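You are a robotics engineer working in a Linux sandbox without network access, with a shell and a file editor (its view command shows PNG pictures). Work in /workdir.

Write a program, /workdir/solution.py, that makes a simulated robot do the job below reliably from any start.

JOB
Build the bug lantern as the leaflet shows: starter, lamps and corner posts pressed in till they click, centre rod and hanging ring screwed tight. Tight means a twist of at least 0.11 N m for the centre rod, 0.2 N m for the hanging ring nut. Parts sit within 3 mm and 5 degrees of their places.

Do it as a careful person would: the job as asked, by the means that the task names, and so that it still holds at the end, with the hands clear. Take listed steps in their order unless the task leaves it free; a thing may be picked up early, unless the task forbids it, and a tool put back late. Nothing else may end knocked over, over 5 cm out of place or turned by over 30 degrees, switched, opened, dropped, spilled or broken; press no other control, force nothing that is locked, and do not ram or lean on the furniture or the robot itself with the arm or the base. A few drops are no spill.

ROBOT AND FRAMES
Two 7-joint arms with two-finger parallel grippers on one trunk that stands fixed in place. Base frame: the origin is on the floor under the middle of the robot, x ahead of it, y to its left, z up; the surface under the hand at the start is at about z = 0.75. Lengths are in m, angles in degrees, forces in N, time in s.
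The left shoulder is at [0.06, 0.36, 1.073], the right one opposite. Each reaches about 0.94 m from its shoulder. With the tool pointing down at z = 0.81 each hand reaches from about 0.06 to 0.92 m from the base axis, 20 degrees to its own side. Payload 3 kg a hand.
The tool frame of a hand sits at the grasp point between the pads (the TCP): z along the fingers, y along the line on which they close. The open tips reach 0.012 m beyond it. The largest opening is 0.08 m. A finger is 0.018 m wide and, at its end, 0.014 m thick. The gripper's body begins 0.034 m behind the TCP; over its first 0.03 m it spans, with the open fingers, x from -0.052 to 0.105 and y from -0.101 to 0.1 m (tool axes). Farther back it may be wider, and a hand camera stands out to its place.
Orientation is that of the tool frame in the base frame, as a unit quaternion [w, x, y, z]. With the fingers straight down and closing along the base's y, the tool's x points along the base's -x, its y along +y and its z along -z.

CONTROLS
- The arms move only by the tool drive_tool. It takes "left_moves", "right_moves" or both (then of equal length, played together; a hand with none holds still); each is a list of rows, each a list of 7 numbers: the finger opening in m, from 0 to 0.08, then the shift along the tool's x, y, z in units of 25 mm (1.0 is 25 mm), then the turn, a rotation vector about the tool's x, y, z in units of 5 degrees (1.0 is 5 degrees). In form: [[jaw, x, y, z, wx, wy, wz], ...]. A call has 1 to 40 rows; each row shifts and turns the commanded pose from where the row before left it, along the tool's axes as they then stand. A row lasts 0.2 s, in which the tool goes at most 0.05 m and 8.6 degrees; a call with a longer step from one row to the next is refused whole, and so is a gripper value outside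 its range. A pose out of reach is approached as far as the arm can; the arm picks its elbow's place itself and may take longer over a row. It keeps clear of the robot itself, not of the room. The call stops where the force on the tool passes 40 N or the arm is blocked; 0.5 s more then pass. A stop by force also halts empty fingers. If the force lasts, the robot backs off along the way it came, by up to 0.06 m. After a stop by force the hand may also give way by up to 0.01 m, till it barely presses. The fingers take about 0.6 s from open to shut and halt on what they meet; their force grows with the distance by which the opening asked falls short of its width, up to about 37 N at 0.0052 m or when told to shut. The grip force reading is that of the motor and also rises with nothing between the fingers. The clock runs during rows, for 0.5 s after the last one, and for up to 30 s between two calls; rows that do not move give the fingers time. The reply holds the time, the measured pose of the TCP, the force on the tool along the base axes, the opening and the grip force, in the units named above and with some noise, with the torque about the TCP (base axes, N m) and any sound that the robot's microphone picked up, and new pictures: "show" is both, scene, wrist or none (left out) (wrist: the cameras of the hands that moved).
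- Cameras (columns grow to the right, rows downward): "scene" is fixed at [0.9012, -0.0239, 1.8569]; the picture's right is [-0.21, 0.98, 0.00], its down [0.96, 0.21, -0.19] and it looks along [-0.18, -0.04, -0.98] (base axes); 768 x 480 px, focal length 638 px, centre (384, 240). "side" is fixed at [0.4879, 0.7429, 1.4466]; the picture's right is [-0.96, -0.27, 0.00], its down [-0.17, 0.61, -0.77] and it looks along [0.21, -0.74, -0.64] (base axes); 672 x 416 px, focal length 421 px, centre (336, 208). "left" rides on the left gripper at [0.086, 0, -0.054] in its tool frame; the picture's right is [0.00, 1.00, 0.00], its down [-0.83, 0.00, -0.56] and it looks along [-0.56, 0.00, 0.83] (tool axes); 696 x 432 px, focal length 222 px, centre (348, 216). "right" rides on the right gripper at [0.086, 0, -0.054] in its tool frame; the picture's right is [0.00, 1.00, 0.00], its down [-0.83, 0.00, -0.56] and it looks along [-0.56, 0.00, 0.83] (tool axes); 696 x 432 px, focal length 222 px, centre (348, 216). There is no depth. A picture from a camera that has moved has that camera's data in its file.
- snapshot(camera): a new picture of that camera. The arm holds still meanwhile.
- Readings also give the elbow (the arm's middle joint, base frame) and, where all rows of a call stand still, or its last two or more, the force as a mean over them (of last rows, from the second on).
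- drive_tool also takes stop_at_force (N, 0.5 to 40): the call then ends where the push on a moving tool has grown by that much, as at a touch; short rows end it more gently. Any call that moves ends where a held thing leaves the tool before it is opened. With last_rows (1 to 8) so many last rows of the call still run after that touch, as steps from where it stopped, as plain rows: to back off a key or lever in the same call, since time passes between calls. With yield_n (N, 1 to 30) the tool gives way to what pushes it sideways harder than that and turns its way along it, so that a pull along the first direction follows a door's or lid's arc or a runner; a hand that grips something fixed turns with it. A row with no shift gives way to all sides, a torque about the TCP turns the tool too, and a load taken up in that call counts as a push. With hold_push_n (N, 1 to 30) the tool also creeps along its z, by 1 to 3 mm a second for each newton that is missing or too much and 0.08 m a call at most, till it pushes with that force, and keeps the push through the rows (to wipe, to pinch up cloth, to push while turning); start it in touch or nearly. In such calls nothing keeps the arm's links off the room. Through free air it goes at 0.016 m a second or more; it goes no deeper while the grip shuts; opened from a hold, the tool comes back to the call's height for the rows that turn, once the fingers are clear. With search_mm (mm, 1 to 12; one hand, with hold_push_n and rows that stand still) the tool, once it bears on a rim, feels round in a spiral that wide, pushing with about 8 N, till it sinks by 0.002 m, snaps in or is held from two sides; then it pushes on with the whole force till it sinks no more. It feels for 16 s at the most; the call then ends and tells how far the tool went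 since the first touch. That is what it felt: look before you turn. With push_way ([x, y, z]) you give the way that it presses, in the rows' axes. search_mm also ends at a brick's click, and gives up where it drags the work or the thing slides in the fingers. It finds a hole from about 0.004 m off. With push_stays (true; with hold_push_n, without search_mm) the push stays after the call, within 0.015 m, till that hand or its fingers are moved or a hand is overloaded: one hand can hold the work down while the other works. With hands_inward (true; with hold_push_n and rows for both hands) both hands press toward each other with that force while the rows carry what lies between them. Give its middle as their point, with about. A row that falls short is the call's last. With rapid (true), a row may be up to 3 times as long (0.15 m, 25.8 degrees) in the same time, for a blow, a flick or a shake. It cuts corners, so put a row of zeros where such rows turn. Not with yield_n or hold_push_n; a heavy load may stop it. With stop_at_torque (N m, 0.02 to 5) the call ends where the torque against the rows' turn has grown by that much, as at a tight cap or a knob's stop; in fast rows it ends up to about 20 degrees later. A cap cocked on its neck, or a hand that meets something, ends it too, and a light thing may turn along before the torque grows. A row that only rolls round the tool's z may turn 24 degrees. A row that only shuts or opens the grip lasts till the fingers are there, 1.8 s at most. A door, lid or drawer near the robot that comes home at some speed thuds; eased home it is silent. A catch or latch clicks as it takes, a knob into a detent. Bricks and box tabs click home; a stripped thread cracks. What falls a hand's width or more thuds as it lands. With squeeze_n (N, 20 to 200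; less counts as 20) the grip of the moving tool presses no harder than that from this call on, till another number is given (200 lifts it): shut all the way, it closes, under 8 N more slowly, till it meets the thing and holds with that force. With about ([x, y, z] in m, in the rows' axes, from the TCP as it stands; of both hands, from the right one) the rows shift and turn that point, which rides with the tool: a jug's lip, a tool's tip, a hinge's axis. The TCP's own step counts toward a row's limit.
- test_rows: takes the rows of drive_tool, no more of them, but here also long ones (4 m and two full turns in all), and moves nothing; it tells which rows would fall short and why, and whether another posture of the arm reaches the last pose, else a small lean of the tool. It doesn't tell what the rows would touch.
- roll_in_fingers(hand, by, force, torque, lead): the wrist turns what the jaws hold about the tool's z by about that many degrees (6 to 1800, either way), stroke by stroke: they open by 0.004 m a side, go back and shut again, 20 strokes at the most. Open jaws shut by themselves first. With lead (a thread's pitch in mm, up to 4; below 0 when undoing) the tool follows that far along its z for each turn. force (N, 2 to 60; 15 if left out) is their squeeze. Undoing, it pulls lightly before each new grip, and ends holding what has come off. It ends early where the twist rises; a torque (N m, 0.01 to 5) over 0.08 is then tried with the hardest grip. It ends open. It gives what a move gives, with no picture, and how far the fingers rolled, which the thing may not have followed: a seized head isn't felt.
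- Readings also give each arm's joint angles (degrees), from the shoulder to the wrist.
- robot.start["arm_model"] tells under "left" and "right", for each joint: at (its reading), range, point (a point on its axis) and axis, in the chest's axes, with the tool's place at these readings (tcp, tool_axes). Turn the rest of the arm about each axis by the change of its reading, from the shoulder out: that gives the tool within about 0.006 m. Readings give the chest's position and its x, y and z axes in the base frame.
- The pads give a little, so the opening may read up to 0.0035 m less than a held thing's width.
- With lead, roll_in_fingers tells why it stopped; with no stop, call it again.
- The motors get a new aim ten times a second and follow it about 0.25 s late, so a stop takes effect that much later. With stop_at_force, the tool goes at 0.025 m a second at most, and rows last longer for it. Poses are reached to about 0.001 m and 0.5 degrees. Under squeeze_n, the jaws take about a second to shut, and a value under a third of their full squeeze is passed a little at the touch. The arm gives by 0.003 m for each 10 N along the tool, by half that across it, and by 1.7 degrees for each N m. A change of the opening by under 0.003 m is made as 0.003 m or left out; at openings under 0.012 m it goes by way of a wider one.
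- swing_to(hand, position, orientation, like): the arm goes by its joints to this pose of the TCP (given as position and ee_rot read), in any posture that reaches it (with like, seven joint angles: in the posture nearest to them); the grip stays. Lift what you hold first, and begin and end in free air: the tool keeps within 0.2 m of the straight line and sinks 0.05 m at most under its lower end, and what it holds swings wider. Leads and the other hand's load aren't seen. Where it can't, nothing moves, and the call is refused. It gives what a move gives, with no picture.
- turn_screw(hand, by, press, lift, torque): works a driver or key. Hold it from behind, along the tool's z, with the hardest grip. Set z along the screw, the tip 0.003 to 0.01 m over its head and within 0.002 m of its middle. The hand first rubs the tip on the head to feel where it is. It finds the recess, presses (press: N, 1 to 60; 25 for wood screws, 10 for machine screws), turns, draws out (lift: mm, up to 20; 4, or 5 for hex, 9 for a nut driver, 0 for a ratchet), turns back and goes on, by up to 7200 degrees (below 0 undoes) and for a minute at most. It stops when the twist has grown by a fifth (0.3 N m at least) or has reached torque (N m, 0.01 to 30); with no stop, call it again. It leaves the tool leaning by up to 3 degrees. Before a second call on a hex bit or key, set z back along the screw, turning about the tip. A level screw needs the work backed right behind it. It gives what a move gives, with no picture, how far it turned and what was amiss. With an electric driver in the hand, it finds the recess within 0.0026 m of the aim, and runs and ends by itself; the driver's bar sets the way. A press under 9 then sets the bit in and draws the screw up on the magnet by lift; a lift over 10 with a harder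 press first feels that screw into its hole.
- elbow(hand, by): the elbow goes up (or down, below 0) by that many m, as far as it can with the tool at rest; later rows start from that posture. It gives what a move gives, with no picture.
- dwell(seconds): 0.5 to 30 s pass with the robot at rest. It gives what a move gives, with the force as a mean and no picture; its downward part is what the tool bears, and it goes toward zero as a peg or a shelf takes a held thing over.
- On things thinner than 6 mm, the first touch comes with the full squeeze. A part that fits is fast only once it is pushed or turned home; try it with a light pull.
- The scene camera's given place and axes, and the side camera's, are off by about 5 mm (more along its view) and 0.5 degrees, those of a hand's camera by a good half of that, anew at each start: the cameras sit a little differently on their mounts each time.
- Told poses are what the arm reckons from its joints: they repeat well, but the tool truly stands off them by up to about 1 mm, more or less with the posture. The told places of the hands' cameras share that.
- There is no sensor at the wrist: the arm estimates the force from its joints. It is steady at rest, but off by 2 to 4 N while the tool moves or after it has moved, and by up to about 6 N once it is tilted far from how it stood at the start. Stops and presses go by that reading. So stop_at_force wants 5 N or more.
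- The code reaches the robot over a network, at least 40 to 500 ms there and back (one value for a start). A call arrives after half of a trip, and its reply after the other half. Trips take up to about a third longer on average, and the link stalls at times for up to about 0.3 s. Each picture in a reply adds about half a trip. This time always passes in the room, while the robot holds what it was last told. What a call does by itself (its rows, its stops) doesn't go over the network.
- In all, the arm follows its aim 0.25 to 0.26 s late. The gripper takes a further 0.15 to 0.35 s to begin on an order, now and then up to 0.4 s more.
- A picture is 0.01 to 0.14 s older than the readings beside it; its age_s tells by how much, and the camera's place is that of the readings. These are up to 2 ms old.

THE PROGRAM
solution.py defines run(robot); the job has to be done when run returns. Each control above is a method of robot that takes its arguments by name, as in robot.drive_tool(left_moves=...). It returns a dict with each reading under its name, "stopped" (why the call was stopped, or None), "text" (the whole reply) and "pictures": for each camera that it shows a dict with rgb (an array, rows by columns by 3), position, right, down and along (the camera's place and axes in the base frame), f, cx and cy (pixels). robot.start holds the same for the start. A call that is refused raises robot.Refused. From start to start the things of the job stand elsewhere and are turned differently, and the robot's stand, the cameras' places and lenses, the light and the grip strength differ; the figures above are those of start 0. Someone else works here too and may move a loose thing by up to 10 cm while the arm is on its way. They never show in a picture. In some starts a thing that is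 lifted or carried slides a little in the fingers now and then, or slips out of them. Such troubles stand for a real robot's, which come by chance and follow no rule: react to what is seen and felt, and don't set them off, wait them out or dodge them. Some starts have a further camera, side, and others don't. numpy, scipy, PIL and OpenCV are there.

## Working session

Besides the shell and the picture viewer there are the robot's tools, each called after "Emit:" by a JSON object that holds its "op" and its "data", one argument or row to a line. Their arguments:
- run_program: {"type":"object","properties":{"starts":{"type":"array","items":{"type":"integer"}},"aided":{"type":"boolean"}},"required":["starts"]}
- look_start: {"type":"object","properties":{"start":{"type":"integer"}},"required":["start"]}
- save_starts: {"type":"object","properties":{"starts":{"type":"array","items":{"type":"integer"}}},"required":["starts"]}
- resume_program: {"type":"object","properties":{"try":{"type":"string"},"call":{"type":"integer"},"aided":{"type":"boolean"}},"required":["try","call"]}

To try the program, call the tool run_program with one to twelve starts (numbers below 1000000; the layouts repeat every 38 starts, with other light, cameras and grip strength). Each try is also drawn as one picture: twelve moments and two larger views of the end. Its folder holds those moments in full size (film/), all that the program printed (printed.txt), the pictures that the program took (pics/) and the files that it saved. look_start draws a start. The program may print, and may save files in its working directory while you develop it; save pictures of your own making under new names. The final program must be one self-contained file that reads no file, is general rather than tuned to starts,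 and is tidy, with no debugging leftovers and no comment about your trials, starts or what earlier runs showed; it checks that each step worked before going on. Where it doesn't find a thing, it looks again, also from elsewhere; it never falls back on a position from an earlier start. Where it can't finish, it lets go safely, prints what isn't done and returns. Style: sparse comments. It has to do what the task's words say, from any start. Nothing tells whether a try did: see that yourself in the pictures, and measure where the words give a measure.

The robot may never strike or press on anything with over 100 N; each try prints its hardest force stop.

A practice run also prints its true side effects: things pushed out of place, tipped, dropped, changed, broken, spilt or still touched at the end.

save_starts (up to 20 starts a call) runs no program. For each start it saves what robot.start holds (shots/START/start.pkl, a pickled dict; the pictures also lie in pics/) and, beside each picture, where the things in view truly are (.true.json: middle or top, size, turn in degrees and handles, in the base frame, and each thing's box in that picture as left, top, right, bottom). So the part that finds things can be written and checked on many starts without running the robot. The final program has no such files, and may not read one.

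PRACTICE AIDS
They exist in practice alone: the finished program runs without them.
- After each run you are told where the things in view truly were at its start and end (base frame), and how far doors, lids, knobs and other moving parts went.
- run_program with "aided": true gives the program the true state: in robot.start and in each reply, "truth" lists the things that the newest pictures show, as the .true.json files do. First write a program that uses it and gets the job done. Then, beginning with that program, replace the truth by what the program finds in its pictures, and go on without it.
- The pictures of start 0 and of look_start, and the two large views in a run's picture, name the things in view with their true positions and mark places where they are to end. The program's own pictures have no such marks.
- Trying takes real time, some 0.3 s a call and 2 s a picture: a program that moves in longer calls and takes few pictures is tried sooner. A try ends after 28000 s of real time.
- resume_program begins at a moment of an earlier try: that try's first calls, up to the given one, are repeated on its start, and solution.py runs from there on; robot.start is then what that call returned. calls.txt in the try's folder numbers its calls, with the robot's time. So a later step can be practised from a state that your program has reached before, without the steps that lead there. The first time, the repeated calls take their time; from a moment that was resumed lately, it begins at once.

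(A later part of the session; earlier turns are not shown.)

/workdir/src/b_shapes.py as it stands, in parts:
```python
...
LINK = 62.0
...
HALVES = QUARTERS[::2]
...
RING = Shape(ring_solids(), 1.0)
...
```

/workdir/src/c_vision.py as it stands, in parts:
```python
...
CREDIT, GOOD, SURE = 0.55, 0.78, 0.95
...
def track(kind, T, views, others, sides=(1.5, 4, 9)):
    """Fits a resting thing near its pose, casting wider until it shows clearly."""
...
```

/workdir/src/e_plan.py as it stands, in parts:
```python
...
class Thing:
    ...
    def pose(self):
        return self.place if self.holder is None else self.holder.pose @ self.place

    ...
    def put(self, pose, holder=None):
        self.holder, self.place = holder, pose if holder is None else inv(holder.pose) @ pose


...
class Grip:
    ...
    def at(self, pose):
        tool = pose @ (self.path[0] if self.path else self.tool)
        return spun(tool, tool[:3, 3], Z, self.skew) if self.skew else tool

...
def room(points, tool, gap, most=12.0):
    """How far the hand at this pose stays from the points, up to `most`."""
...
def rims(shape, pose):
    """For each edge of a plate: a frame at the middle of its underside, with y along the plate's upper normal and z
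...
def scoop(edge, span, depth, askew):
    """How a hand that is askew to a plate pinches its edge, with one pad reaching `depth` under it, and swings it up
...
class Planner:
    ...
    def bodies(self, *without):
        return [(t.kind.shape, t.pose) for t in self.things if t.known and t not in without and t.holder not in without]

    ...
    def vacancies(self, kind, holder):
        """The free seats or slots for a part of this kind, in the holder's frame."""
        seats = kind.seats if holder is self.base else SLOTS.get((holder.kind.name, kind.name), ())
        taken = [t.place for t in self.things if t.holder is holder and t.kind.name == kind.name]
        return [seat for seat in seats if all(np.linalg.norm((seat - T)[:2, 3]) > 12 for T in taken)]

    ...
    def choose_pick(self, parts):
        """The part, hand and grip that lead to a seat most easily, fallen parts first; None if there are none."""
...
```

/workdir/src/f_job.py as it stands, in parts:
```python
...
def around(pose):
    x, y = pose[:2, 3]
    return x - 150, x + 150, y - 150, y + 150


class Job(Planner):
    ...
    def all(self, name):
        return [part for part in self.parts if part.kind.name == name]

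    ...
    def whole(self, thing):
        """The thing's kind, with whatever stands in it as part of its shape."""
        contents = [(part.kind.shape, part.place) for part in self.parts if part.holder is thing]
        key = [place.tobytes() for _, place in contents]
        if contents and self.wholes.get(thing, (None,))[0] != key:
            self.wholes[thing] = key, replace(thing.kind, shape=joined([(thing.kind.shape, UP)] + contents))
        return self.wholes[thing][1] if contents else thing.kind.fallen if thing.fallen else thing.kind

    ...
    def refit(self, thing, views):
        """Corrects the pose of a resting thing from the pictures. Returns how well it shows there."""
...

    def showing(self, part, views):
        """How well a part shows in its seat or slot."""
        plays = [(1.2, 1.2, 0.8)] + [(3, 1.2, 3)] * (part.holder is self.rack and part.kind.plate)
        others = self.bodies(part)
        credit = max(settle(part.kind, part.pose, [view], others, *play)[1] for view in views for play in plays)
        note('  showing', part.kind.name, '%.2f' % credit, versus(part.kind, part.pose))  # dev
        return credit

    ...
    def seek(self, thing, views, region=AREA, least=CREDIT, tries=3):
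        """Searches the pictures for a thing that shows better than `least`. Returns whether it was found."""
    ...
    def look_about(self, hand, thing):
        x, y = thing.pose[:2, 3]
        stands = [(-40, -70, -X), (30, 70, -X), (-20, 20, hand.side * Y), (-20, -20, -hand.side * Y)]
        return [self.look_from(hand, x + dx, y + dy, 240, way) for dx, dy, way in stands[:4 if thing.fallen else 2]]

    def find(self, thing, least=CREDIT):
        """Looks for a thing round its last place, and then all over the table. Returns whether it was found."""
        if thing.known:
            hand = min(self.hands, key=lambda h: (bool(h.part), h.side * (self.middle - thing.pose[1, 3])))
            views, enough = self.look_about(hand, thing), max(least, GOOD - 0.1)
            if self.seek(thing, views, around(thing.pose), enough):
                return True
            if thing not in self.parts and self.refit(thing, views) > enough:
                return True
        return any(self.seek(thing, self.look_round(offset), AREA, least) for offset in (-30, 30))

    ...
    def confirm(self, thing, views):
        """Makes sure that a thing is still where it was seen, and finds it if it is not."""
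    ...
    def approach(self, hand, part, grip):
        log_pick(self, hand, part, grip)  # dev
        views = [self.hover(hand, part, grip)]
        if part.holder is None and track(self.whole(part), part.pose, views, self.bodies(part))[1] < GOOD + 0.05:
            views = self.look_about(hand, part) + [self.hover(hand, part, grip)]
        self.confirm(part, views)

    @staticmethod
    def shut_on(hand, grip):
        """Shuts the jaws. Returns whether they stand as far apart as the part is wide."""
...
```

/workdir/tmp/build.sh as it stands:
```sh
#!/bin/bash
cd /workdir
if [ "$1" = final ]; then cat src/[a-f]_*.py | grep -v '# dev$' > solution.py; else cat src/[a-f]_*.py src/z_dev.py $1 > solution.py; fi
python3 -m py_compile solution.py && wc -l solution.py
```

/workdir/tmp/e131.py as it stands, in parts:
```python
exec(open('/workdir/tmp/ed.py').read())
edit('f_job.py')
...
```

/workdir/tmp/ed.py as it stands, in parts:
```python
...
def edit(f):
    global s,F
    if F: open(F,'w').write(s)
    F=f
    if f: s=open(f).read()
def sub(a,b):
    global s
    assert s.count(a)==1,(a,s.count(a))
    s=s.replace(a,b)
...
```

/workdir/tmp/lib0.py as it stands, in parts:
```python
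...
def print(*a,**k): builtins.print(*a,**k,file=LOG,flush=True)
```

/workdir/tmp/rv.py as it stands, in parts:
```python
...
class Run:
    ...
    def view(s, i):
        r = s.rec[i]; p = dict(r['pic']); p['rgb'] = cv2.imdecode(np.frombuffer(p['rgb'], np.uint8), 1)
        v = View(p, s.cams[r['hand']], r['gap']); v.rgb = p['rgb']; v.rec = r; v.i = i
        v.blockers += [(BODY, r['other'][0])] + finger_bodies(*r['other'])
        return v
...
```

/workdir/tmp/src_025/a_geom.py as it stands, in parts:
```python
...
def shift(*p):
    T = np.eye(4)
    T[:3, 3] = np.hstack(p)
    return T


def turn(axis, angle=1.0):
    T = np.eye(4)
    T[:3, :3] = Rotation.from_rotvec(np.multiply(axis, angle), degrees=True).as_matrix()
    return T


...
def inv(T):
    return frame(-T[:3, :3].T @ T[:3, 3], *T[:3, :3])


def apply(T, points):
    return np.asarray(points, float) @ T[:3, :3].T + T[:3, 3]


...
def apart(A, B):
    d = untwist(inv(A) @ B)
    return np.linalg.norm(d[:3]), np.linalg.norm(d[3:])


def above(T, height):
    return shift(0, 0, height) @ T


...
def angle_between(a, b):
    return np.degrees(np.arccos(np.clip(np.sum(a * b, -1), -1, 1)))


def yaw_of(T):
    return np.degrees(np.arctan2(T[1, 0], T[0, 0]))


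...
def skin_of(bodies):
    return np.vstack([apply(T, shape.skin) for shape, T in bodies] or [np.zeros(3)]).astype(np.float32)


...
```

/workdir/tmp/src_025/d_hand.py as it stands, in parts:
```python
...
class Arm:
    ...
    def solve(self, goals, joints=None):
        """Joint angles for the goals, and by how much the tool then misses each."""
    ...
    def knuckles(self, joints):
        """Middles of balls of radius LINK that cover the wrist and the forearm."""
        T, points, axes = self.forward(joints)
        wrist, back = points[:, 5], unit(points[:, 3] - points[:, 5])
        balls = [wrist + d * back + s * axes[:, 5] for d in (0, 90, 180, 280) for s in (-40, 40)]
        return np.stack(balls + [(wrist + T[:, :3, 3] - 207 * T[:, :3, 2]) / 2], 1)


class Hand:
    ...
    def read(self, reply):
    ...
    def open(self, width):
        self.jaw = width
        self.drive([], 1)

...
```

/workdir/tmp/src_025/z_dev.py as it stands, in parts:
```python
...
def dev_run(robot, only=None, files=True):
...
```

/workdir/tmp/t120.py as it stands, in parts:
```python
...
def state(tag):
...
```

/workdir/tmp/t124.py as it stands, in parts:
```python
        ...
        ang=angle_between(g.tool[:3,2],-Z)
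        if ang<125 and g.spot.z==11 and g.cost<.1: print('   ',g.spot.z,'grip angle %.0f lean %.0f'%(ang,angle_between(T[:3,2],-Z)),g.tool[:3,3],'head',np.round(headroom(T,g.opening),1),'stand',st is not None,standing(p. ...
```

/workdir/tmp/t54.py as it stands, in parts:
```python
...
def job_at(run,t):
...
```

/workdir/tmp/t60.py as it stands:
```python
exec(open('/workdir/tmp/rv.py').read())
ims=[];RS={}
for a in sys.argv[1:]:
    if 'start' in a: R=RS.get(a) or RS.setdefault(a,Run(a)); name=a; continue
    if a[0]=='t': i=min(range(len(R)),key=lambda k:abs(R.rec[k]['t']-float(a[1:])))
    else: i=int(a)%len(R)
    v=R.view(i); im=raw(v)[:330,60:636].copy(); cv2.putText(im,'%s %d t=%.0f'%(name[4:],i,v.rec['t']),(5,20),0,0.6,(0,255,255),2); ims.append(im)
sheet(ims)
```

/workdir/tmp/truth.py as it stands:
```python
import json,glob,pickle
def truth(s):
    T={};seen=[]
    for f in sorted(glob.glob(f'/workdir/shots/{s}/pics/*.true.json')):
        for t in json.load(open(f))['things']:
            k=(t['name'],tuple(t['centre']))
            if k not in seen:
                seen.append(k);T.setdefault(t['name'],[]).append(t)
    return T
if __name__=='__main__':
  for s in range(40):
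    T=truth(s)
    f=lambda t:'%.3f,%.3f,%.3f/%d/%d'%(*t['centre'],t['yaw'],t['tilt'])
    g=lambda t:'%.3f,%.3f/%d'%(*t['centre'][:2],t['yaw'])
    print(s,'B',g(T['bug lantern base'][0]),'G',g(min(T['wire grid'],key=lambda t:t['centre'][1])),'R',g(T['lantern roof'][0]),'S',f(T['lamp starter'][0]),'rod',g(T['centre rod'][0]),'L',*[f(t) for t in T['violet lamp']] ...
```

```bash
cd /workdir; awk '$2>=520 && $2<=720' runs/025_start1019/log.txt | grep -v "  view\|sight" | sed "s/{'.*//" | cut -c7-200 | head -70
```

```text
  523   64     #255 r drive 20  [ 499.6 -475.7 1039.7] q [ -6 -14  -8 139  -2  55 -13] F [1.5, 1.0, 0.7] T [0.0, 0.08, -0.01] gap 33.0/0  
  527   64     #256 l drive 19  [651.9 253.8 910.1] q [  24   18  -17  134  -24   -1 -146] F [0.0, -0.3, -1.5] T [-0.14, -0.01, 0.02] gap 80.0/0  
  527   64   refit rack 1.10 [710.1 329.1 750.4] z[  0   0 100] yaw -0.0 
  527   64   showing wire grid 1.43 
  527   64     #258 test every row is in reach
  529   64     #259 l drive 1  [651.7 253.5 910.2] q [  24   18  -17  134  -24   -1 -146] F [0.1, -1.8, -1.0] T [0.07, 0.02, -0.01] gap 33.3/0  
  530   64     #260 l drive 1  [652.4 252.8 900.4] q [  25   20  -18  134  -24   -2 -146] F [-0.1, -1.4, -0.2] T [0.15, 0.26, 0.07] gap 33.3/0  
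  533   64     #261 l drive 2 
  534   64     #262 l drive 1  [652.4 253.1 855.4] q [  27   27  -20  132  -25   -8 -144] F [-0.8, 0.1, -0.8] T [-0.08, -0.05, -0.13] gap 2.2/38  
  534   64 PLACE wire grid left [ -0. -29.  30.] early 7 cost 7.8 lean 30 room 1.6 [ 40.  51.  -9.  68. -19.  78. -52.]
  536   64     #263 l drive 24  [651.7 253.7 985.6] q [  21    8  -12  134  -18    9 -154] F [1.2, -1.8, -1.7] T [0.07, -0.06, -0.03] gap 0.0/27 stopped in row 4 (left hand): the held thing left
  536   64 SETBACK: the left hand stopped in row 4 (left hand): the held thing left the tool; the commanded pose is now the measured one
  537   64     #264 l drive 2  [651.7 253.7 985.8] q [  21    8  -12  134  -18    9 -154] F [1.3, -2.1, -1.6] T [0.05, 0.04, -0.04] gap 0.0/26  
  538   64     #265 l drive 1  [651.7 253.7 985.8] q [  21    8  -12  134  -18    9 -154] F [1.4, -1.9, -1.6] T [0.05, 0.05, -0.03] gap 30.1/0  
  546   64     #266 l drive 36  [627.5 183.9 989.9] q [ 28  13 -12 114   4  53  15] F [0.5, 0.6, 1.2] T [-0.21, 0.02, 0.09] gap 79.7/0  
  550   64     #268 l drive 11  [697.3 324.2 990.4] q [ 20  21 -19 104   8  56  -2] F [0.0, -0.6, 0.0] T [-0.11, -0.13, 0.0] gap 79.7/0  
  555   64     #270 l drive 21  [648.1 273.8 989.5] q [ 15  13  -7 114   2  53 -83] F [0.3, -0.1, -0.3] T [-0.2, 0.19, -0.14] gap 79.7/0  
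  563   64     #272 l drive 36  [648.1 234.7 990. ] q [ 32  15 -21 113   7  54  98] F [0.5, 0.6, -0.4] T [-0.34, 0.06, -0.07] gap 79.7/0  
  563   71   seek wire grid 1.24 [632.5 210.3 757.9] z[-17  91  37] yaw -171.0 
  563   71   refit wire grid 1.26 [632.5 210.3 757.9] z[-16  91  37] yaw -171.0 
  571   71     #274 r drive 2  [ 499.8 -475.4 1040.2] q [ -6 -14  -8 139  -2  55 -13] F [0.9, -1.0, 1.4] T [0.14, 0.07, 0.01] gap 33.0/0  
  571   78 PICK wire grid left spot(16,101,w3) at [ 16.   0. 101.] along [-50.   0. -87.] x [-87.   0.  50.] skew 0 drag None cost 10.7 lean 30 [11. 51.  2. 71.  5. 88. 11.]
  583   78     #275 l drive 20  [684.2 204.2 909.7] q [14 47 -3 69  8 93 10] F [-1.2, -0.5, 0.9] T [-0.2, -0.5, 0.12] gap 79.7/0  
  583   78   refit rack 0.95 [709.6 329.4 750.3] z[  0   0 100] yaw -0.1 
  583   78   showing wire grid 1.09 
  583   78     #277 test every row is in reach
  586   78     #278 l drive 1  [684.2 204.2 909.8] q [14 47 -3 69  8 93 10] F [-1.2, -0.6, 0.8] T [-0.2, -0.51, 0.13] gap 33.0/0  
  587   78     #279 l drive 1  [683.9 203.3 899.9] q [14 48 -3 70  8 92 10] F [-1.2, -0.4, 1.5] T [-0.1, -0.55, -0.12] gap 33.0/0  
  589   78     #280 l drive 1 
  590   78     #281 l drive 1  [683.5 203.1 855.8] q [14 51 -3 71  8 88  9] F [-2.2, 0.5, 1.5] T [-0.2, -0.44, 0.19] gap 2.2/38  
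  590   78 PLACE wire grid left [ -0. -29.  30.] early 7 cost 7.3 lean 30 room 1.9 [ 40.  51.  -9.  68. -19.  78. -52.]
  596   78     #282 l drive 24  [685.9  32.6 911.8] q [ 32  49   3  67 -28  82 -48] F [-0.2, 0.9, 0.7] T [-0.32, -0.07, 0.0] gap 2.2/38  
  601   79     #283 r drive 17  [ 421.4 -116.4  948.2] q [ 36 -11   3 166  20  -5 -16] F [-0.8, -0.9, 1.9] T [-0.03, -0.1, 0.11] gap 79.7/0  
  601   79   refit base 1.01 [656.   49.3 750. ] z[  0   0 100] yaw 88.6 
  601   79   watcher [-0.9 -2.4 -0.5  0.  -0.  -0.4] 1.23
  601   79   line up [ -0.8   1.  -22.5] 0.7
  603   79     #286 l drive 3  [684.7  34.1 903.1] q [ 32  50   3  67 -28  82 -48] F [-0.1, 0.6, -1.0] T [-0.29, -0.1, 0.08] gap 2.2/38  
  605   79     #287 l drive 1 
  605   79   lowered -0.3
  606   79     #288 l drive 1  [684.5  32.3 889.3] q [ 32  51   3  67 -28  81 -47] F [-0.6, -0.7, -0.2] T [-0.12, -0.01, 0.11] gap 8.3/0  
  608   79     #289 l drive 3  [684.4  32.8 934.9] q [ 32  48   3  66 -28  85 -49] F [-0.3, -0.2, -0.3] T [-0.08, 0.0, 0.09] gap 8.3/0  
  608   79   showing wire grid 1.51 
  608   79 DONE wire grid
  608   83 PICK wire grid left spot(40.8889,0,w3) at [43.  -0.  90.9] along [-100.   -0.    0.] x [ -0.  -0. 100.] skew 0 drag None cost 40.7 SCOOP open 29 lean 41 [ 52.  34. -42. 131. -99.  12.
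  617   83     #292 l drive 18  [574.5 284.5 846.9] q [ 23  17 -12 136 -96  27  15] F [1.4, -0.8, 0.0] T [0.17, 0.34, 0.1] gap 80.0/0  
  617   83   refit wire grid 1.12 [633.9 210.6 757.4] z[-17  91  38] yaw -170.8 
  617   83     #294 test every row is in reach
  619   83     #295 l drive 1  [574.5 284.5 847. ] q [ 23  17 -12 136 -96  27  15] F [1.4, -0.9, -0.1] T [0.18, 0.35, 0.11] gap 29.4/0  
  620   83     #296 l drive 1  [575.7 284.4 839.3] q [ 23  19 -12 136 -95  27  14] F [-0.5, -0.2, 0.0] T [-0.13, 0.02, 0.11] gap 29.4/0  
  622   83     #297 l drive 2 
  624   83     #298 l drive 3  [588.7 287.1 794. ] q [  24   27  -13  130 -100   26   22] F [-0.6, -1.3, -0.5] T [0.13, 0.0, 0.1] gap 29.4/0  
  625   83     #299 l drive 1  [589.1 287.1 794. ] q [  24   27  -13  130 -100   26   22] F [0.5, -0.8, -0.3] T [-0.13, 0.08, 0.02] gap 0.0/29  
  625   83 bad grip 0 0.0
  626   83     #300 l drive 1  [589.  287.  794.1] q [  24   27  -13  130 -100   26   22] F [0.5, -0.9, -0.3] T [-0.15, 0.08, 0.04] gap 30.1/0  
  628   83     #301 l drive 4  [588.7 287.1 849.3] q [ 24  18 -13 134 -93  27  11] F [0.5, -0.5, 0.0] T [-0.1, 0.16, -0.06] gap 30.1/0  
  633   83     #302 l drive 22  [593.2 140.4 990.4] q [ 26  10  -3 118   1  52  22] F [-0.6, 2.6, -0.5] T [-0.43, -0.09, -0.01] gap 80.0/0  
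  636   83     #304 l drive 9  [664.7 281.3 989.5] q [ 15  16  -8 111   3  54   6] F [-1.0, 1.1, -0.7] T [-0.22, -0.06, -0.01] gap 80.0/0  
  641   83     #306 l drive 19  [613.8 230.9 989.2] q [ 11   9   3 120   0  51 -76] F [-0.6, 0.1, 1.4] T [-0.27, -0.16, -0.05] gap 80.0/0  
  649   83     #308 l drive 34  [614.3 191.4 990. ] q [ 29  11 -13 118   3  52 105] F [0.5, 0.9, -1.1] T [-0.26, -0.03, -0.01] gap 80.0/0  
  649   90   seek wire grid 1.35 [656.5 217.7 763.6] z[-15  95  29] yaw -174.2 
  649   90   refit wire grid 1.35 [656.5 217.7 763.6] z[-15  94  29] yaw -174.1 
  649   90 SETBACK: the jaws missed the wire grid
  657   90     #310 l drive 2  [614.3 191.4 990. ] q [ 29  11 -13 118   3  52 105] F [0.4, 0.8, -1.3] T [-0.25, -0.03, -0.03] gap 80.0/0  
  658   90     #311 r drive 2  [ 421.1 -116.4  948.4] q [ 36 -11   3 166  20  -5 -16] F [0.6, -0.8, 0.3] T [0.04, 0.13, 0.14] gap 79.7/0  
  666   93     #312 l drive 19  [616.2 148.1 989.3] q [ 23  13  -2 114   1  53  20] F [-0.4, 0.5, 0.0] T [-0.17, -0.09, -0.18] gap 80.0/0  
  668   93     #314 l drive 9  [687.8 287.7 990.2] q [ 13  19  -7 105   3  56   5] F [-0.1, -0.2, -1.4] T [-0.12, -0.17, 0.01] gap 80.0/0  
  673   93     #316 l drive 19  [636.6 238.1 989.4] q [  7  12   5 116  -1  52 -77] F [0.1, 1.5, -1.5] T [-0.25, 0.02, -0.17] gap 80.0/0  
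  681   93     #318 l drive 34  [637.2 198.9 989.5] q [ 24  14  -9 113   2  53 104] F [-1.0, 1.6, 0.5] T [-0.39, -0.11, 0.05] gap 80.0/0  
  681   99   seek wire grid 1.29 [656.3 217.6 764.1] z[-15  95  29] yaw -174.1 
  681   99   refit wire grid 1.30 [656.4 217.5 763.9] z[-15  95  29] yaw -174.1 
```

```bash
cd /workdir/tmp; OMP_NUM_THREADS=1 python3 t60.py 025_start1019 t555 t570 t612 t640 t660 t700
```

```text
(no output)
```

View /workdir/tmp/a.jpg

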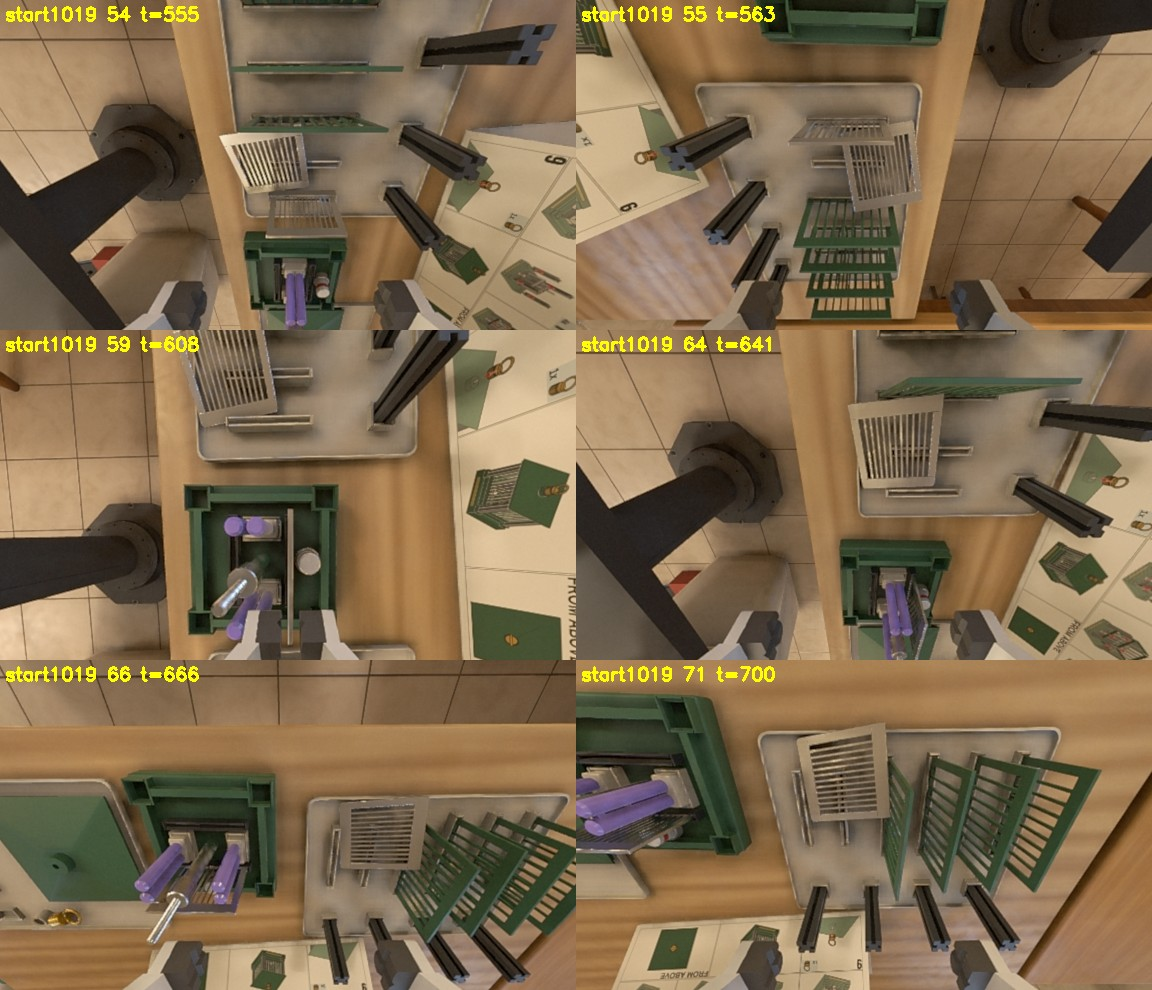

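```bash
cd /workdir; grep "#29[5-9] \|#30[01] " runs/025_start1019/log.txt | cut -c7-330; grep "rack" runs/025_start1019/log.txt | tail -3 | cut -c1-150; cd tmp; cat > t127.py <<'EOF'
exec(open('t54.py').read().split("if __name__")[0])
np.set_printoptions(precision=1)
import time
def grip_text(g): return 'spot %g at %s along %s x %s cost %.1f drag %s path %s'%(g.spot.z,g.tool[:3,3],(100*g.tool[:3,2]).round(),(100*g.tool[:3,0]).round(),g.cost,g.drag,len(g.path))
for t in (618,682):
    R,i,J=job_at('025_start1019',t)
    p=[p for p in J.all('wire grid') if p.holder is None][0]; p.fallen=True
    print(i,R.rec[i]['t'],p.pose[:3,3],100*p.pose[:3,2],100*p.pose[:3,1],'rack',J.rack.pose[:3,3],yaw_of(J.rack.pose))
    V=[R.view(k) for k in range(i-3,i+1)]
    for v in V:
        T,c=track(J.whole(J.rack),J.rack.pose,[v],J.bodies(J.rack)); print(v.rec['t'],T[:3,3],round(yaw_of(T),1),round(c,2))
    way=J.choose_pick([p]); print('stale',way and grip_text(way[2]))
    print(J.refit(J.rack,V),J.rack.pose[:3,3],yaw_of(J.rack.pose))
    print(J.seek(J.rack,V,around(J.rack.pose)),J.rack.pose[:3,3],yaw_of(J.rack.pose))
    way=J.choose_pick([p]); print('fresh',way and grip_text(way[2]))
EOF
OMP_NUM_THREADS=1 python3 t127.py;  OMP_NUM_THREADS=1 python3 t60.py 025_start1019 t546 t617 t633
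```

```text
  619   83     #295 l drive 1  [574.5 284.5 847. ] q [ 23  17 -12 136 -96  27  15] F [1.4, -0.9, -0.1] T [0.18, 0.35, 0.11] gap 29.4/0  {'left_mean force': [1.36, -0.84, 0.05], 'stops so far': '1, the hardest at 40 N'}
  620   83     #296 l drive 1  [575.7 284.4 839.3] q [ 23  19 -12 136 -95  27  14] F [-0.5, -0.2, 0.0] T [-0.13, 0.02, 0.11] gap 29.4/0  {'stops so far': '1, the hardest at 40 N'}
  622   83     #297 l drive 2 {'stop_at_force': 8} [575.1 284.5 794. ] q [  23   26  -11  132 -103   27   24] F [1.2, -0.2, 1.0] T [-0.13, 0.32, 0.04] gap 29.4/0  {'stops so far': '1, the hardest at 40 N'}
  624   83     #298 l drive 3  [588.7 287.1 794. ] q [  24   27  -13  130 -100   26   22] F [-0.6, -1.3, -0.5] T [0.13, 0.0, 0.1] gap 29.4/0  {'stops so far': '1, the hardest at 40 N'}
  625   83     #299 l drive 1  [589.1 287.1 794. ] q [  24   27  -13  130 -100   26   22] F [0.5, -0.8, -0.3] T [-0.13, 0.08, 0.02] gap 0.0/29  {'left_mean force': [-0.36, -0.98, 0.54], 'stops so far': '1, the hardest at 40 N'}
  626   83     #300 l drive 1  [589.  287.  794.1] q [  24   27  -13  130 -100   26   22] F [0.5, -0.9, -0.3] T [-0.15, 0.08, 0.04] gap 30.1/0  {'left_mean force': [0.54, -0.9, -0.37], 'stops so far': '1, the hardest at 40 N'}
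  628   83     #301 l drive 4  [588.7 287.1 849.3] q [ 24  18 -13 134 -93  27  11] F [0.5, -0.5, 0.0] T [-0.1, 0.16, -0.06] gap 30.1/0  {'left_mean force': [0.69, -0.15, -0.59], 'stops so far': '1, the hardest at 40 N'}
   90    28   13   refit rack 1.06 [709.3 328.9 750.4] z[  0   0 100] yaw -0.0 
 1212   527   64   refit rack 1.10 [710.1 329.1 750.4] z[  0   0 100] yaw -0.0 
 1319   583   78   refit rack 0.95 [709.6 329.4 750.3] z[  0   0 100] yaw -0.1 
61 616.6 [632.5 210.3 757.8] [-16.5  91.5  36.9] [  0.9 -37.3  92.8] rack [709.6 329.4 750.3] -0.10676940736812718
600.8 [711.1 326.9 749.6] -0.3 0.88
607.6 [710.6 330.6 750. ] -0.0 0.99
607.6 [711.3 327.7 749.8] -0.4 0.88
616.6 [710.2 329.4 751. ] -0.0 0.91
stale spot 0 at [43.  -0.  90.9] along [-100.   -0.    0.] x [ -0.  -0. 100.] cost 40.7 drag None path 8Traceback (most recent call last):
  File "/workdir/tmp/t127.py", line 13, in <module>
    print(J.refit(J.rack,V),J.rack.pose[:3,3],yaw_of(J.rack.pose))
          ~~~~~~~^^^^^^^^^^
  File "/workdir/src/f_job.py", line 53, in refit
    log_fit(self, thing, pose, credit)  # dev
    ^^^^^^^
NameError: name 'log_fit' is not defined
```

View /workdir/tmp/a.jpg

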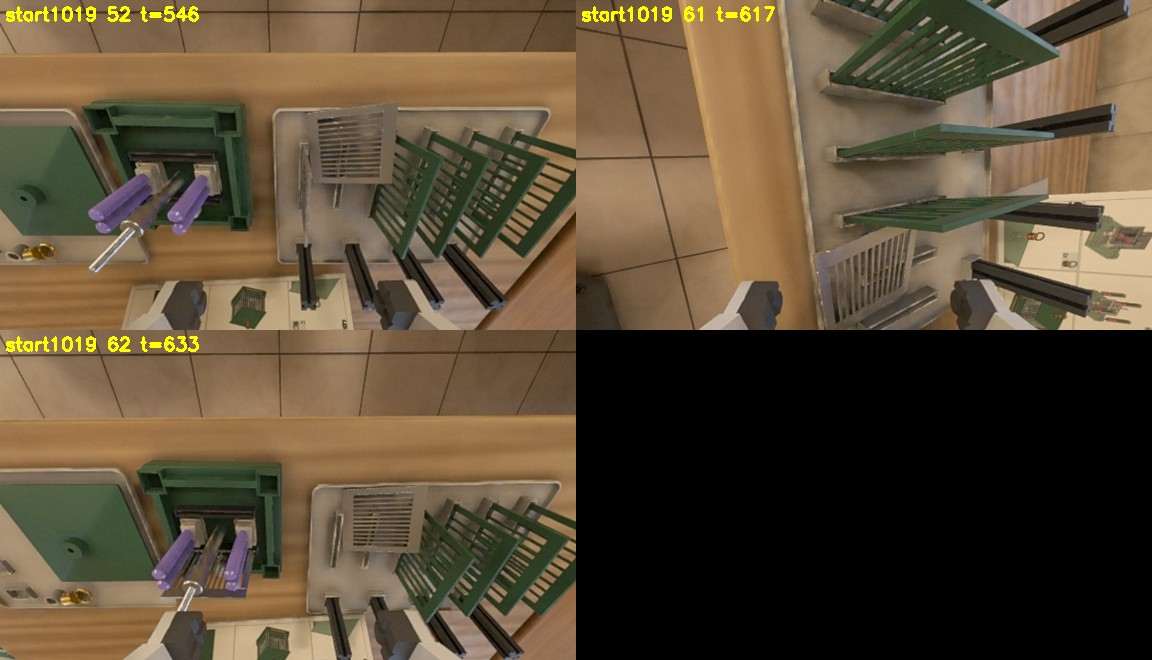

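```bash
cd /workdir/tmp; cat dev.py | head -20; cat > t127.py <<'EOF'
exec(open('t54.py').read().split("if __name__")[0])
np.set_printoptions(precision=1)
import time
def log_fit(*a): pass
def grip_text(g): return 'spot %g at %s along %s x %s cost %.1f drag %s path %s'%(g.spot.z,g.tool[:3,3],(100*g.tool[:3,2]).round(),(100*g.tool[:3,0]).round(),g.cost,g.drag,len(g.path))
for t in (682,):
    R,i,J=job_at('025_start1019',t)
    p=[p for p in J.all('wire grid') if p.holder is None][0]; p.fallen=True
    print(i,R.rec[i]['t'],p.pose[:3,3],100*p.pose[:3,2],100*p.pose[:3,1],'rack',J.rack.pose[:3,3],yaw_of(J.rack.pose))
    V=[R.view(k) for k in range(i-3,i+1)]
    for v in V:
        T,c=track(J.whole(J.rack),J.rack.pose,[v],J.bodies(J.rack)); print(v.rec['t'],T[:3,3],round(yaw_of(T),1),round(c,2))
    way=J.choose_pick([p]); print('stale',way and grip_text(way[2]))
    print(J.refit(J.rack,V),J.rack.pose[:3,3],yaw_of(J.rack.pose))
    way=J.choose_pick([p]); print('fresh',way and grip_text(way[2]))
    for rim,length,span in rims(p.kind.shape,p.pose): print('rim',rim[:3,3],100*rim[:3,2],100*rim[:3,0])
    pickle.dump([(t.pose if t.known else None) for t in J.things],open('/tmp/g1019.pkl','wb'))
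EOF
OMP_NUM_THREADS=1 python3 t127.py
```

```text
import sys,pickle,glob,time,os
for _f in sorted(glob.glob(os.environ.get('SRC','/workdir/src')+'/[a-f]_*.py')): exec(compile(open(_f).read(),_f,'exec'))
np.set_printoptions(precision=2,suppress=True,linewidth=200)
class Eye:
    def __init__(s,t=(0,0,0),r=(0,0,0)): s.mount=MOUNT@twist(np.r_[t,r]);s.wood=None
def load(f,eyes=None):
    V=[]
    eyes=eyes or {'left':Eye(),'right':Eye()}
    for p in pickle.load(open(f'/workdir/runs/{f}/views.pkl','rb')):
        v=View(p,eyes.get(p['h']) or Eye(),1000*p['gap'] if 'gap' in p else None);v.rgb=p['rgb'];v.raw=p;V.append(v)
    return V
def E3(): return {'left':Eye([1.09,-0.14,5.56],[-0.015,0.305,-0.06]),'right':Eye([1.63,5.13,2.2],[-0.16,0.316,0.095])}
def overlay(v,bodies,others=[],size=700,pad=12,focus=None,blocked=True,gamma=0.65):
    P=[]
    for i,(s,T) in enumerate(bodies):
        e,st,w=outline(v,s,T,[b for j,b in enumerate(bodies) if j!=i]+others+(v.blockers if blocked else []),3000)
        if len(e): P.append(np.c_[v.project(apply(T,e[:,0])),w])
    P=np.vstack(P) if P else np.array([[348,216,1.]])
    Q=P[:,:2] if focus is None else v.project(focus)
    c=(Q.min(0)+Q.max(0))/2;r=(Q.max(0)-Q.min(0)).max()/2+pad;k=size/2/r
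69 681.2 [656.5 217.7 764. ] [-15.4  94.5  28.9] [-15.1 -31.2  93.8] rack [709.6 329.4 750.3] -0.10676940736812718
665.5 [730.4 337.8 750.9] 1.1 0.73
668.4 [729.6 338.6 750.2] 0.2 0.73
673.3 [729.7 338.5 750.6] 0.9 0.73
681.2 [730.8 337.9 750.6] 0.6 0.69
stale None
0.6595066503881598 [730.3 337.5 750.6] 0.8634633099108272
fresh None
rim [693.  269.9 785.6] [-97.7 -10.  -19.1] [ 15.4 -94.5 -28.9]
rim [605.1 260.9 768.5] [97.7 10.  19.1] [-15.4  94.5  28.9]
rim [656.7 218.2 762.6] [-15.4  94.5  28.9] [-97.7 -10.  -19.1]
rim [641.4 312.7 791.5] [ 15.4 -94.5 -28.9] [97.7 10.  19.1]
```

```bash
cd /workdir/tmp; cat > t128.py <<'EOF'
exec(open('t54.py').read().split("if __name__")[0])
np.set_printoptions(precision=1)
R,i,J=job_at('025_start1019',682)
p=[p for p in J.all('wire grid') if p.holder is None][0]; p.fallen=True
J.rack.put(shift(730.3,337.7,750.4)@turn(Z,0.7))
h=J.hands[0]
pose=p.pose
rim,length,span=list(rims(p.kind.shape,pose))[0]
names=[(t.kind.name,skin_of([(t.kind.shape,t.pose)])) for t in J.things if t.known and t is not p]
for along in (-40,-30,-20,-10,0,15,30):
  for askew in (35,45,52,60):
    edge=rim@shift(along,0,0); path,op=scoop(edge,span,10,askew)
    for spin in HALVES:
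        T=np.array([path[k]@spin for k in (0,1,7)])
        q,miss=h.arm.solve(T)
        worst=min((room(s,above(t,hh),op),n) for n,s in names for t in T for hh in (0,14,40))
        pts=skin_of(J.bodies(p)); balls=h.arm.knuckles(q)
        link=cKDTree(pts).query(balls)[0].min()-LINK
        if worst[0]>-3: print(along,askew,T[1,:3,3],'lean %.0f'%angle_between(T[1,:3,2],-Z),'miss',miss.round(),'room %.1f %s'%worst,'link %.0f'%link, 'own %.1f'%min(room(skin_of([(p.kind.shape,pose)]),above(T[0],hh),op) for hh in (0,14,40)))
EOF
OMP_NUM_THREADS=1 python3 t128.py
```

```text
(no output)
```

```bash
cd /workdir/tmp; sed -i 's/if worst\[0\]>-3:/if spin[0,0]>0 or 1:/; s/for along in (-40,-30,-20,-10,0,15,30)/for along in (-35,-20,0,25)/; s/for askew in (35,45,52,60)/for askew in (35,48,60)/' t128.py; OMP_NUM_THREADS=1 python3 t128.py
```

```text
-35 35 [681.8 300.7 800.3] lean 46 miss [9. 0. 0.] room -23.4 corner post link 40 own 5.7
-35 35 [681.8 300.7 800.3] lean 46 miss [9. 0. 0.] room -23.4 corner post link 40 own 5.7
-35 48 [678.4 300.1 800.4] lean 34 miss [0. 0. 0.] room -22.6 corner post link 69 own 4.7
-35 48 [678.4 300.1 800.4] lean 34 miss [0. 0. 0.] room -22.6 corner post link 69 own 4.7
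-35 60 [673.1 299.4 800. ] lean 25 miss [0. 0. 0.] room -13.3 guard panel link 95 own 1.9
-35 60 [673.1 299.4 800. ] lean 25 miss [0. 0. 0.] room -13.3 guard panel link 94 own 1.9
-20 35 [684.1 286.5 795.9] lean 46 miss [13.  1.  0.] room -28.0 corner post link 38 own 5.7
-20 35 [684.1 286.5 795.9] lean 46 miss [13.  1.  0.] room -28.0 corner post link 37 own 5.7
-20 48 [680.7 285.9 796.1] lean 34 miss [0. 0. 0.] room -24.1 corner post link 66 own 4.7
-20 48 [680.7 285.9 796.1] lean 34 miss [0. 0. 0.] room -24.1 corner post link 67 own 4.7
-20 60 [675.5 285.2 795.7] lean 25 miss [0. 0. 0.] room -13.4 guard panel link 93 own 7.2
-20 60 [675.5 285.2 795.7] lean 25 miss [0. 0. 0.] room -13.0 corner post link 94 own 7.2
0 35 [687.1 267.6 790.1] lean 46 miss [18.  6.  0.] room -25.4 corner post link 34 own 5.7
0 35 [687.1 267.6 790.1] lean 46 miss [18.  6.  0.] room -25.4 corner post link 35 own 5.7
0 48 [683.7 267.  790.3] lean 34 miss [0. 0. 0.] room -19.7 corner post link 57 own 4.7
0 48 [683.7 267.  790.3] lean 34 miss [0. 0. 0.] room -19.7 corner post link 57 own 4.7
0 60 [678.5 266.3 789.9] lean 25 miss [0. 0. 0.] room -10.4 corner post link 86 own 7.2
0 60 [678.5 266.3 789.9] lean 25 miss [0. 0. 0.] room -10.4 corner post link 86 own 7.2
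25 35 [691.  244.  782.9] lean 46 miss [24. 13.  0.] room -41.2 corner post link 27 own 5.7
25 35 [691.  244.  782.9] lean 46 miss [24. 13.  0.] room -41.2 corner post link 27 own 5.7
25 48 [687.6 243.4 783.1] lean 34 miss [0. 0. 0.] room -20.8 corner post link 49 own 4.7
25 48 [687.6 243.4 783.1] lean 34 miss [0. 0. 0.] room -13.6 guard panel link 49 own 4.7
25 60 [682.4 242.7 782.7] lean 25 miss [0. 0. 0.] room -12.1 corner post link 67 own 3.9
25 60 [682.4 242.7 782.7] lean 25 miss [0. 0. 0.] room -12.4 guard panel link 78 own 3.9
```

```bash
cd /workdir/tmp; cat t120.py; ls states | tr '\n' ' '; cat bench.py | head -60
```

```text
import sys,pickle,glob,time
import numpy as np
src=''.join(l for f in sorted(glob.glob('/workdir/src/[a-f]_*.py')) for l in open(f) if not l.rstrip().endswith('# dev'))
import types
M=types.ModuleType('sol'); sys.modules['sol']=M
exec(compile(src,'sol','exec'),M.__dict__)
globals().update({k:v for k,v in M.__dict__.items() if not k.startswith('__')})
np.set_printoptions(precision=1,suppress=True,linewidth=170)
class Rb: pass
def state(tag):
    S=pickle.load(open(f'/workdir/tmp/states/{tag}.pkl','rb'))
    n=int(tag.split('_')[1])
    r=Rb(); r.start={**pickle.load(open(f'/workdir/shots/{n}/start.pkl','rb')),**S['start']}; r.start.setdefault('stopped',None)
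    job=Job(r); holders=job.things+job.hands
    for t,(t.place,h,t.done,t.turned,t.fallen) in zip(job.things,S['things']):
        t.holder=None if h is None else holders[h]
    job.middle=S['middle']
    return job
if __name__=='__main__':
  for tag in sys.argv[1:]:
    J=state(tag)
    name='wire grid' if 'grid' in tag else 'guard panel'
    R=inv(J.rack.pose)
    print('==',tag,'rack',J.rack.pose[:3,3],'base',J.base.pose[:3,3])
    for p in J.all(name):
        if p.known and p.holder is not J.base:
            T=R@p.pose
            print('  ',p.holder and p.holder.kind.name,'foot',T[:3,3],'top',apply(T,2*p.kind.shape.middle),'x',100*T[:3,0],'picks',[len(J.picks(h,p)) for h in J.hands])
    t=time.time();w=J.choose_pick([p for p in J.all(name) if p.known and not p.done])
    print('   ->',w and (w[0].holder and w[0].holder.kind.name,w[1].name,round(w[2].cost,1),bool(w[2].path),w[2].drag,round(angle_between(w[2].at(w[0].pose)[:3,2],-Z))),round(time.time()-t))
0_grid.pkl 0_rod.pkl 10_panel.pkl 10_rod.pkl 11_rod.pkl 12_panel.pkl 12_rod.pkl 14_0_grid.pkl 14_0_rod.pkl 14_13_grid.pkl 14_13_panel.pkl 14_13_post.pkl 14_15_rod.pkl 14_18_panel.pkl 14_18_post.pkl 14_18_rod.pkl 14_21_rod.pkl 14_3_grid.pkl 14_3_panel.pkl 14_3_post.pkl 14_3_rod.pkl 14_9_rod.pkl 16_12_grid0.pkl 16_12_grid1.pkl 16_12_panel0.pkl 16_12_panel3.pkl 16_16_grid0.pkl 16_16_panel0.pkl 16_25_grid0.pkl 16_25_panel0.pkl 16_25_panel1.pkl 16_2_grid0.pkl 16_2_grid1.pkl 16_2_panel0.pkl 16_2_panel1.pkl 16_33_grid0.pkl 16_33_grid1.pkl 16_33_panel0.pkl 16_33_panel1.pkl 16_33_panel3.pkl 16_7_grid0.pkl 16_7_panel0.pkl 19_10_grid0.pkl 19_10_panel0.pkl 19_11_grid0.pkl 19_11_panel0.pkl 19_11_panel3.pkl 19_13_grid0.pkl 19_13_grid1.pkl 19_13_panel0.pkl 19_14_grid0.pkl 19_14_panel0.pkl 19_14_panel3.pkl 19_15_grid0.pkl 19_15_grid1.pkl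 19_15_panel0.pkl 19_1_grid0.pkl 19_1_panel0.pkl 19_1_panel2.pkl 19_3_grid0.pkl 19_3_panel0.pkl 19_4_grid0.pkl 19_4_panel0.pkl 19_5_grid0.pkl 19_5_grid1.pkl 19_5_panel1.pkl 19_6_grid0.pkl 19_6_panel0.pkl 19_8_grid0.pkl 19_8_grid1.pkl 19_8_panel0.pkl 19_8_panel3.pkl 19_9_grid0.pkl 19_9_grid1.pkl 19_9_panel0.pkl 1_grid.pkl 1_rod.pkl 20_4.pkl 20_8.pkl 24_16_grid0.pkl 24_16_grid1.pkl 24_17_grid1.pkl 24_17_panel0.pkl 24_18_grid0.pkl 24_18_grid1.pkl 24_18_panel1.pkl 24_18_panel2.pkl 24_19_grid1.pkl 24_19_panel0.pkl 24_20_grid0.pkl 24_20_panel1.pkl 24_20_panel2.pkl 24_22_grid0.pkl 24_22_grid1.pkl 24_22_panel1.pkl 24_22_panel2.pkl 24_24_grid0.pkl 24_24_grid1.pkl 24_24_panel1.pkl 24_25_grid1.pkl 24_25_panel0.pkl 24_26_grid0.pkl 24_26_grid1.pkl 24_26_panel1.pkl 24_28_grid0.pkl 24_28_panel1.pkl 24_30_grid0.pkl 24_30_panel1.pkl 24_31_grid1.pkl 24_31_panel0.pkl 24_31_panel3.pkl 2_grid.pkl 2_rod.pkl 3_grid.pkl 3_rod.pkl 4_post.pkl 4_rod.pkl 5_post.pkl 5_rod.pkl 6_panel.pkl 6_rod.pkl 8_panel.pkl 8_rod.pkl 9_panel.pkl 9_rod.pkl exec(open('/workdir/tmp/rv.py').read())
exec(open('/workdir/src/z_dev.py').read());LOG=open(os.devnull,'w')
def setup(f):
    c=pickle.load(open(f,'rb'));R=Run.__new__(Run);R.rec=c['recs'];R.cams={h:Camera() for h in('left','right')}
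    for r in R.rec: R.cams[r['hand']].mount,R.cams[r['hand']].wood=r['mount'],r['wood']
    d=pickle.load(open('/workdir/shots/%d/start.pkl'%(int(c['name'].split('start')[1])%38),'rb'))
    J=Job(type('R',(),{'start':d,'Refused':Exception}))
    for th,(name,T,h) in zip(J.things,R.state(0)): th.place,th.holder=T,None
    for th,(name,T,h) in zip(J.things,R.state(0)):
        if h in('base','rack','tray') and T is not None: th.put(T,getattr(J,h));th.done=h=='base'
    J.middle=(J.rack.pose[1,3]+J.tray.pose[1,3])/2;p=J.things[c['j']];p.fallen=True
    return c,J,p,[R.view(i) for i in range(len(R))]
if __name__=='__main__':
  n=int(sys.argv[1]);bad=0;tot=0
  for f in sorted(glob.glob('/workdir/tmp/cases/*.pkl')):
    c,J,p,V=setup(f)
    if not any(k in c['kind'] or k in f for k in sys.argv[2:]): continue
    T0=p.pose;out=[];t0=time.process_time()
    for _ in range(n):
        p.put(T0);p.fallen=True
        ok=J.seek(p,V,around(T0),GOOD-0.1)
        e=np.linalg.norm(apply(p.pose,p.kind.shape.middle)-c['centre']) if ok else 999
        cr=settle(p.kind,p.pose,V,J.bodies(p),.5)[1] if ok else 0
        out.append('%s%.0f/%.2f%s'%('' if e<5.5 else '!',e,cr,'v' if ok and p.pose[2,2]<-.3 else ''));bad+=e>=5.5;tot+=1
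    print(os.path.basename(f)[:-4],c['kind'].split()[-1],c['tilt'],' '.join(out),'%.0fs'%((time.process_time()-t0)/n),flush=True)
  print('bad',bad,'of',tot)
```

```bash
cd /workdir/src; cat > /tmp/e.py <<'EOF'
exec(open('/workdir/tmp/ed.py').read())
edit('f_job.py')
sub('''    def showing(self, part, views):''','''    def refit_trays(self, thing, views):
        """Corrects the poses of the trays that a loose thing lies in or beside."""
        for tray in (self.rack, self.tray):
            if thing in self.parts and thing.holder is None and apart(tray.pose, thing.pose)[0] < 260:
                self.refit(tray, views)

    def showing(self, part, views):''')
sub("""            views, enough = self.look_about(hand, thing), max(least, GOOD - 0.1)
""","""            views, enough = self.look_about(hand, thing), max(least, GOOD - 0.1)
            self.refit_trays(thing, views)
""")
sub("""        self.confirm(part, views)

    @staticmethod
    def shut_on""","""        self.refit_trays(part, views)
        self.confirm(part, views)

    @staticmethod
    def shut_on""")
edit(None)
EOF
python3 /tmp/e.py; cd ..; cat > tmp/ring1.py <<'EOF'
CAP = 700
_standing = standing


def standing(kind, grip, leeway):
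    return None if kind.shape is RING else _standing(kind, grip, leeway)


def run(robot):
    def only(job, name):
        ring, = job.all('hanging ring')
        return name == 'centre rod' or name == 'hanging ring' and ring.turned < 500
    dev_run(robot, only)
EOF
tmp/build.sh /workdir/tmp/ring1.py; cat > tmp/t129.py <<'EOF'
exec(open('t120.py').read().split("if __name__")[0])
import os
def fallen_state(tag):
    if tag.startswith('run'):
        J=state('24_%d_grid0'%(int(tag.split('_')[1])%38) if os.path.exists('/workdir/tmp/states/24_%d_grid0.pkl'%(int(tag.split('_')[1])%38)) else '24_16_grid0')
    J=state(tag); name='wire grid' if 'grid' in tag else 'guard panel'
    loose=[p for p in J.all(name) if p.known and p.holder is None]
    if not loose: return None,None
    p=loose[0]
    for q in J.all(name):
        if q.holder is J.rack:
            q.holder,q.place,q.done=J.base,J.vacancies(q.kind,J.base)[0],True
    return J,p
if __name__=='__main__':
  tags=sys.argv[1:]
  if tags[0] in '01': tags=[os.path.basename(f)[:-4] for f in sorted(glob.glob('states/*.pkl')) if ('grid' in f or 'panel' in f) and os.path.basename(f)[:3] in('16_','19_','24_','25_')][int(tags[0])::2]
  for tag in tags:
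    J,p=fallen_state(tag)
    if J is None: continue
    t=time.time();w=J.choose_pick([p]); T=inv(J.rack.pose)@p.pose
    what='NONE' if w is None else 'shove' if w[2].drag else 'scoop' if w[2].path else 'pick'
    print('%-13s'%tag,'mid',apply(T,p.kind.shape.middle).round(),'n',(100*T[:3,1]*np.sign(T[2,1])).round(),'z',(100*T[:3,2]).round(),what,w and '%.0f lean %.0f'%(w[2].cost,angle_between(w[2].at(p.pose)[:3,2],-Z)),'%.0fs'%(time.time()-t),flush=True)
EOF
cp -r src tmp/src_026; cd tmp; export OMP_NUM_THREADS=1; (python3 t129.py 0 > /tmp/b0.txt 2>&1; python3 t129.py 1 > /tmp/b1.txt 2>&1) > /dev/null 2>&1 &
sleep 2
```

```text
2469 solution.py
```

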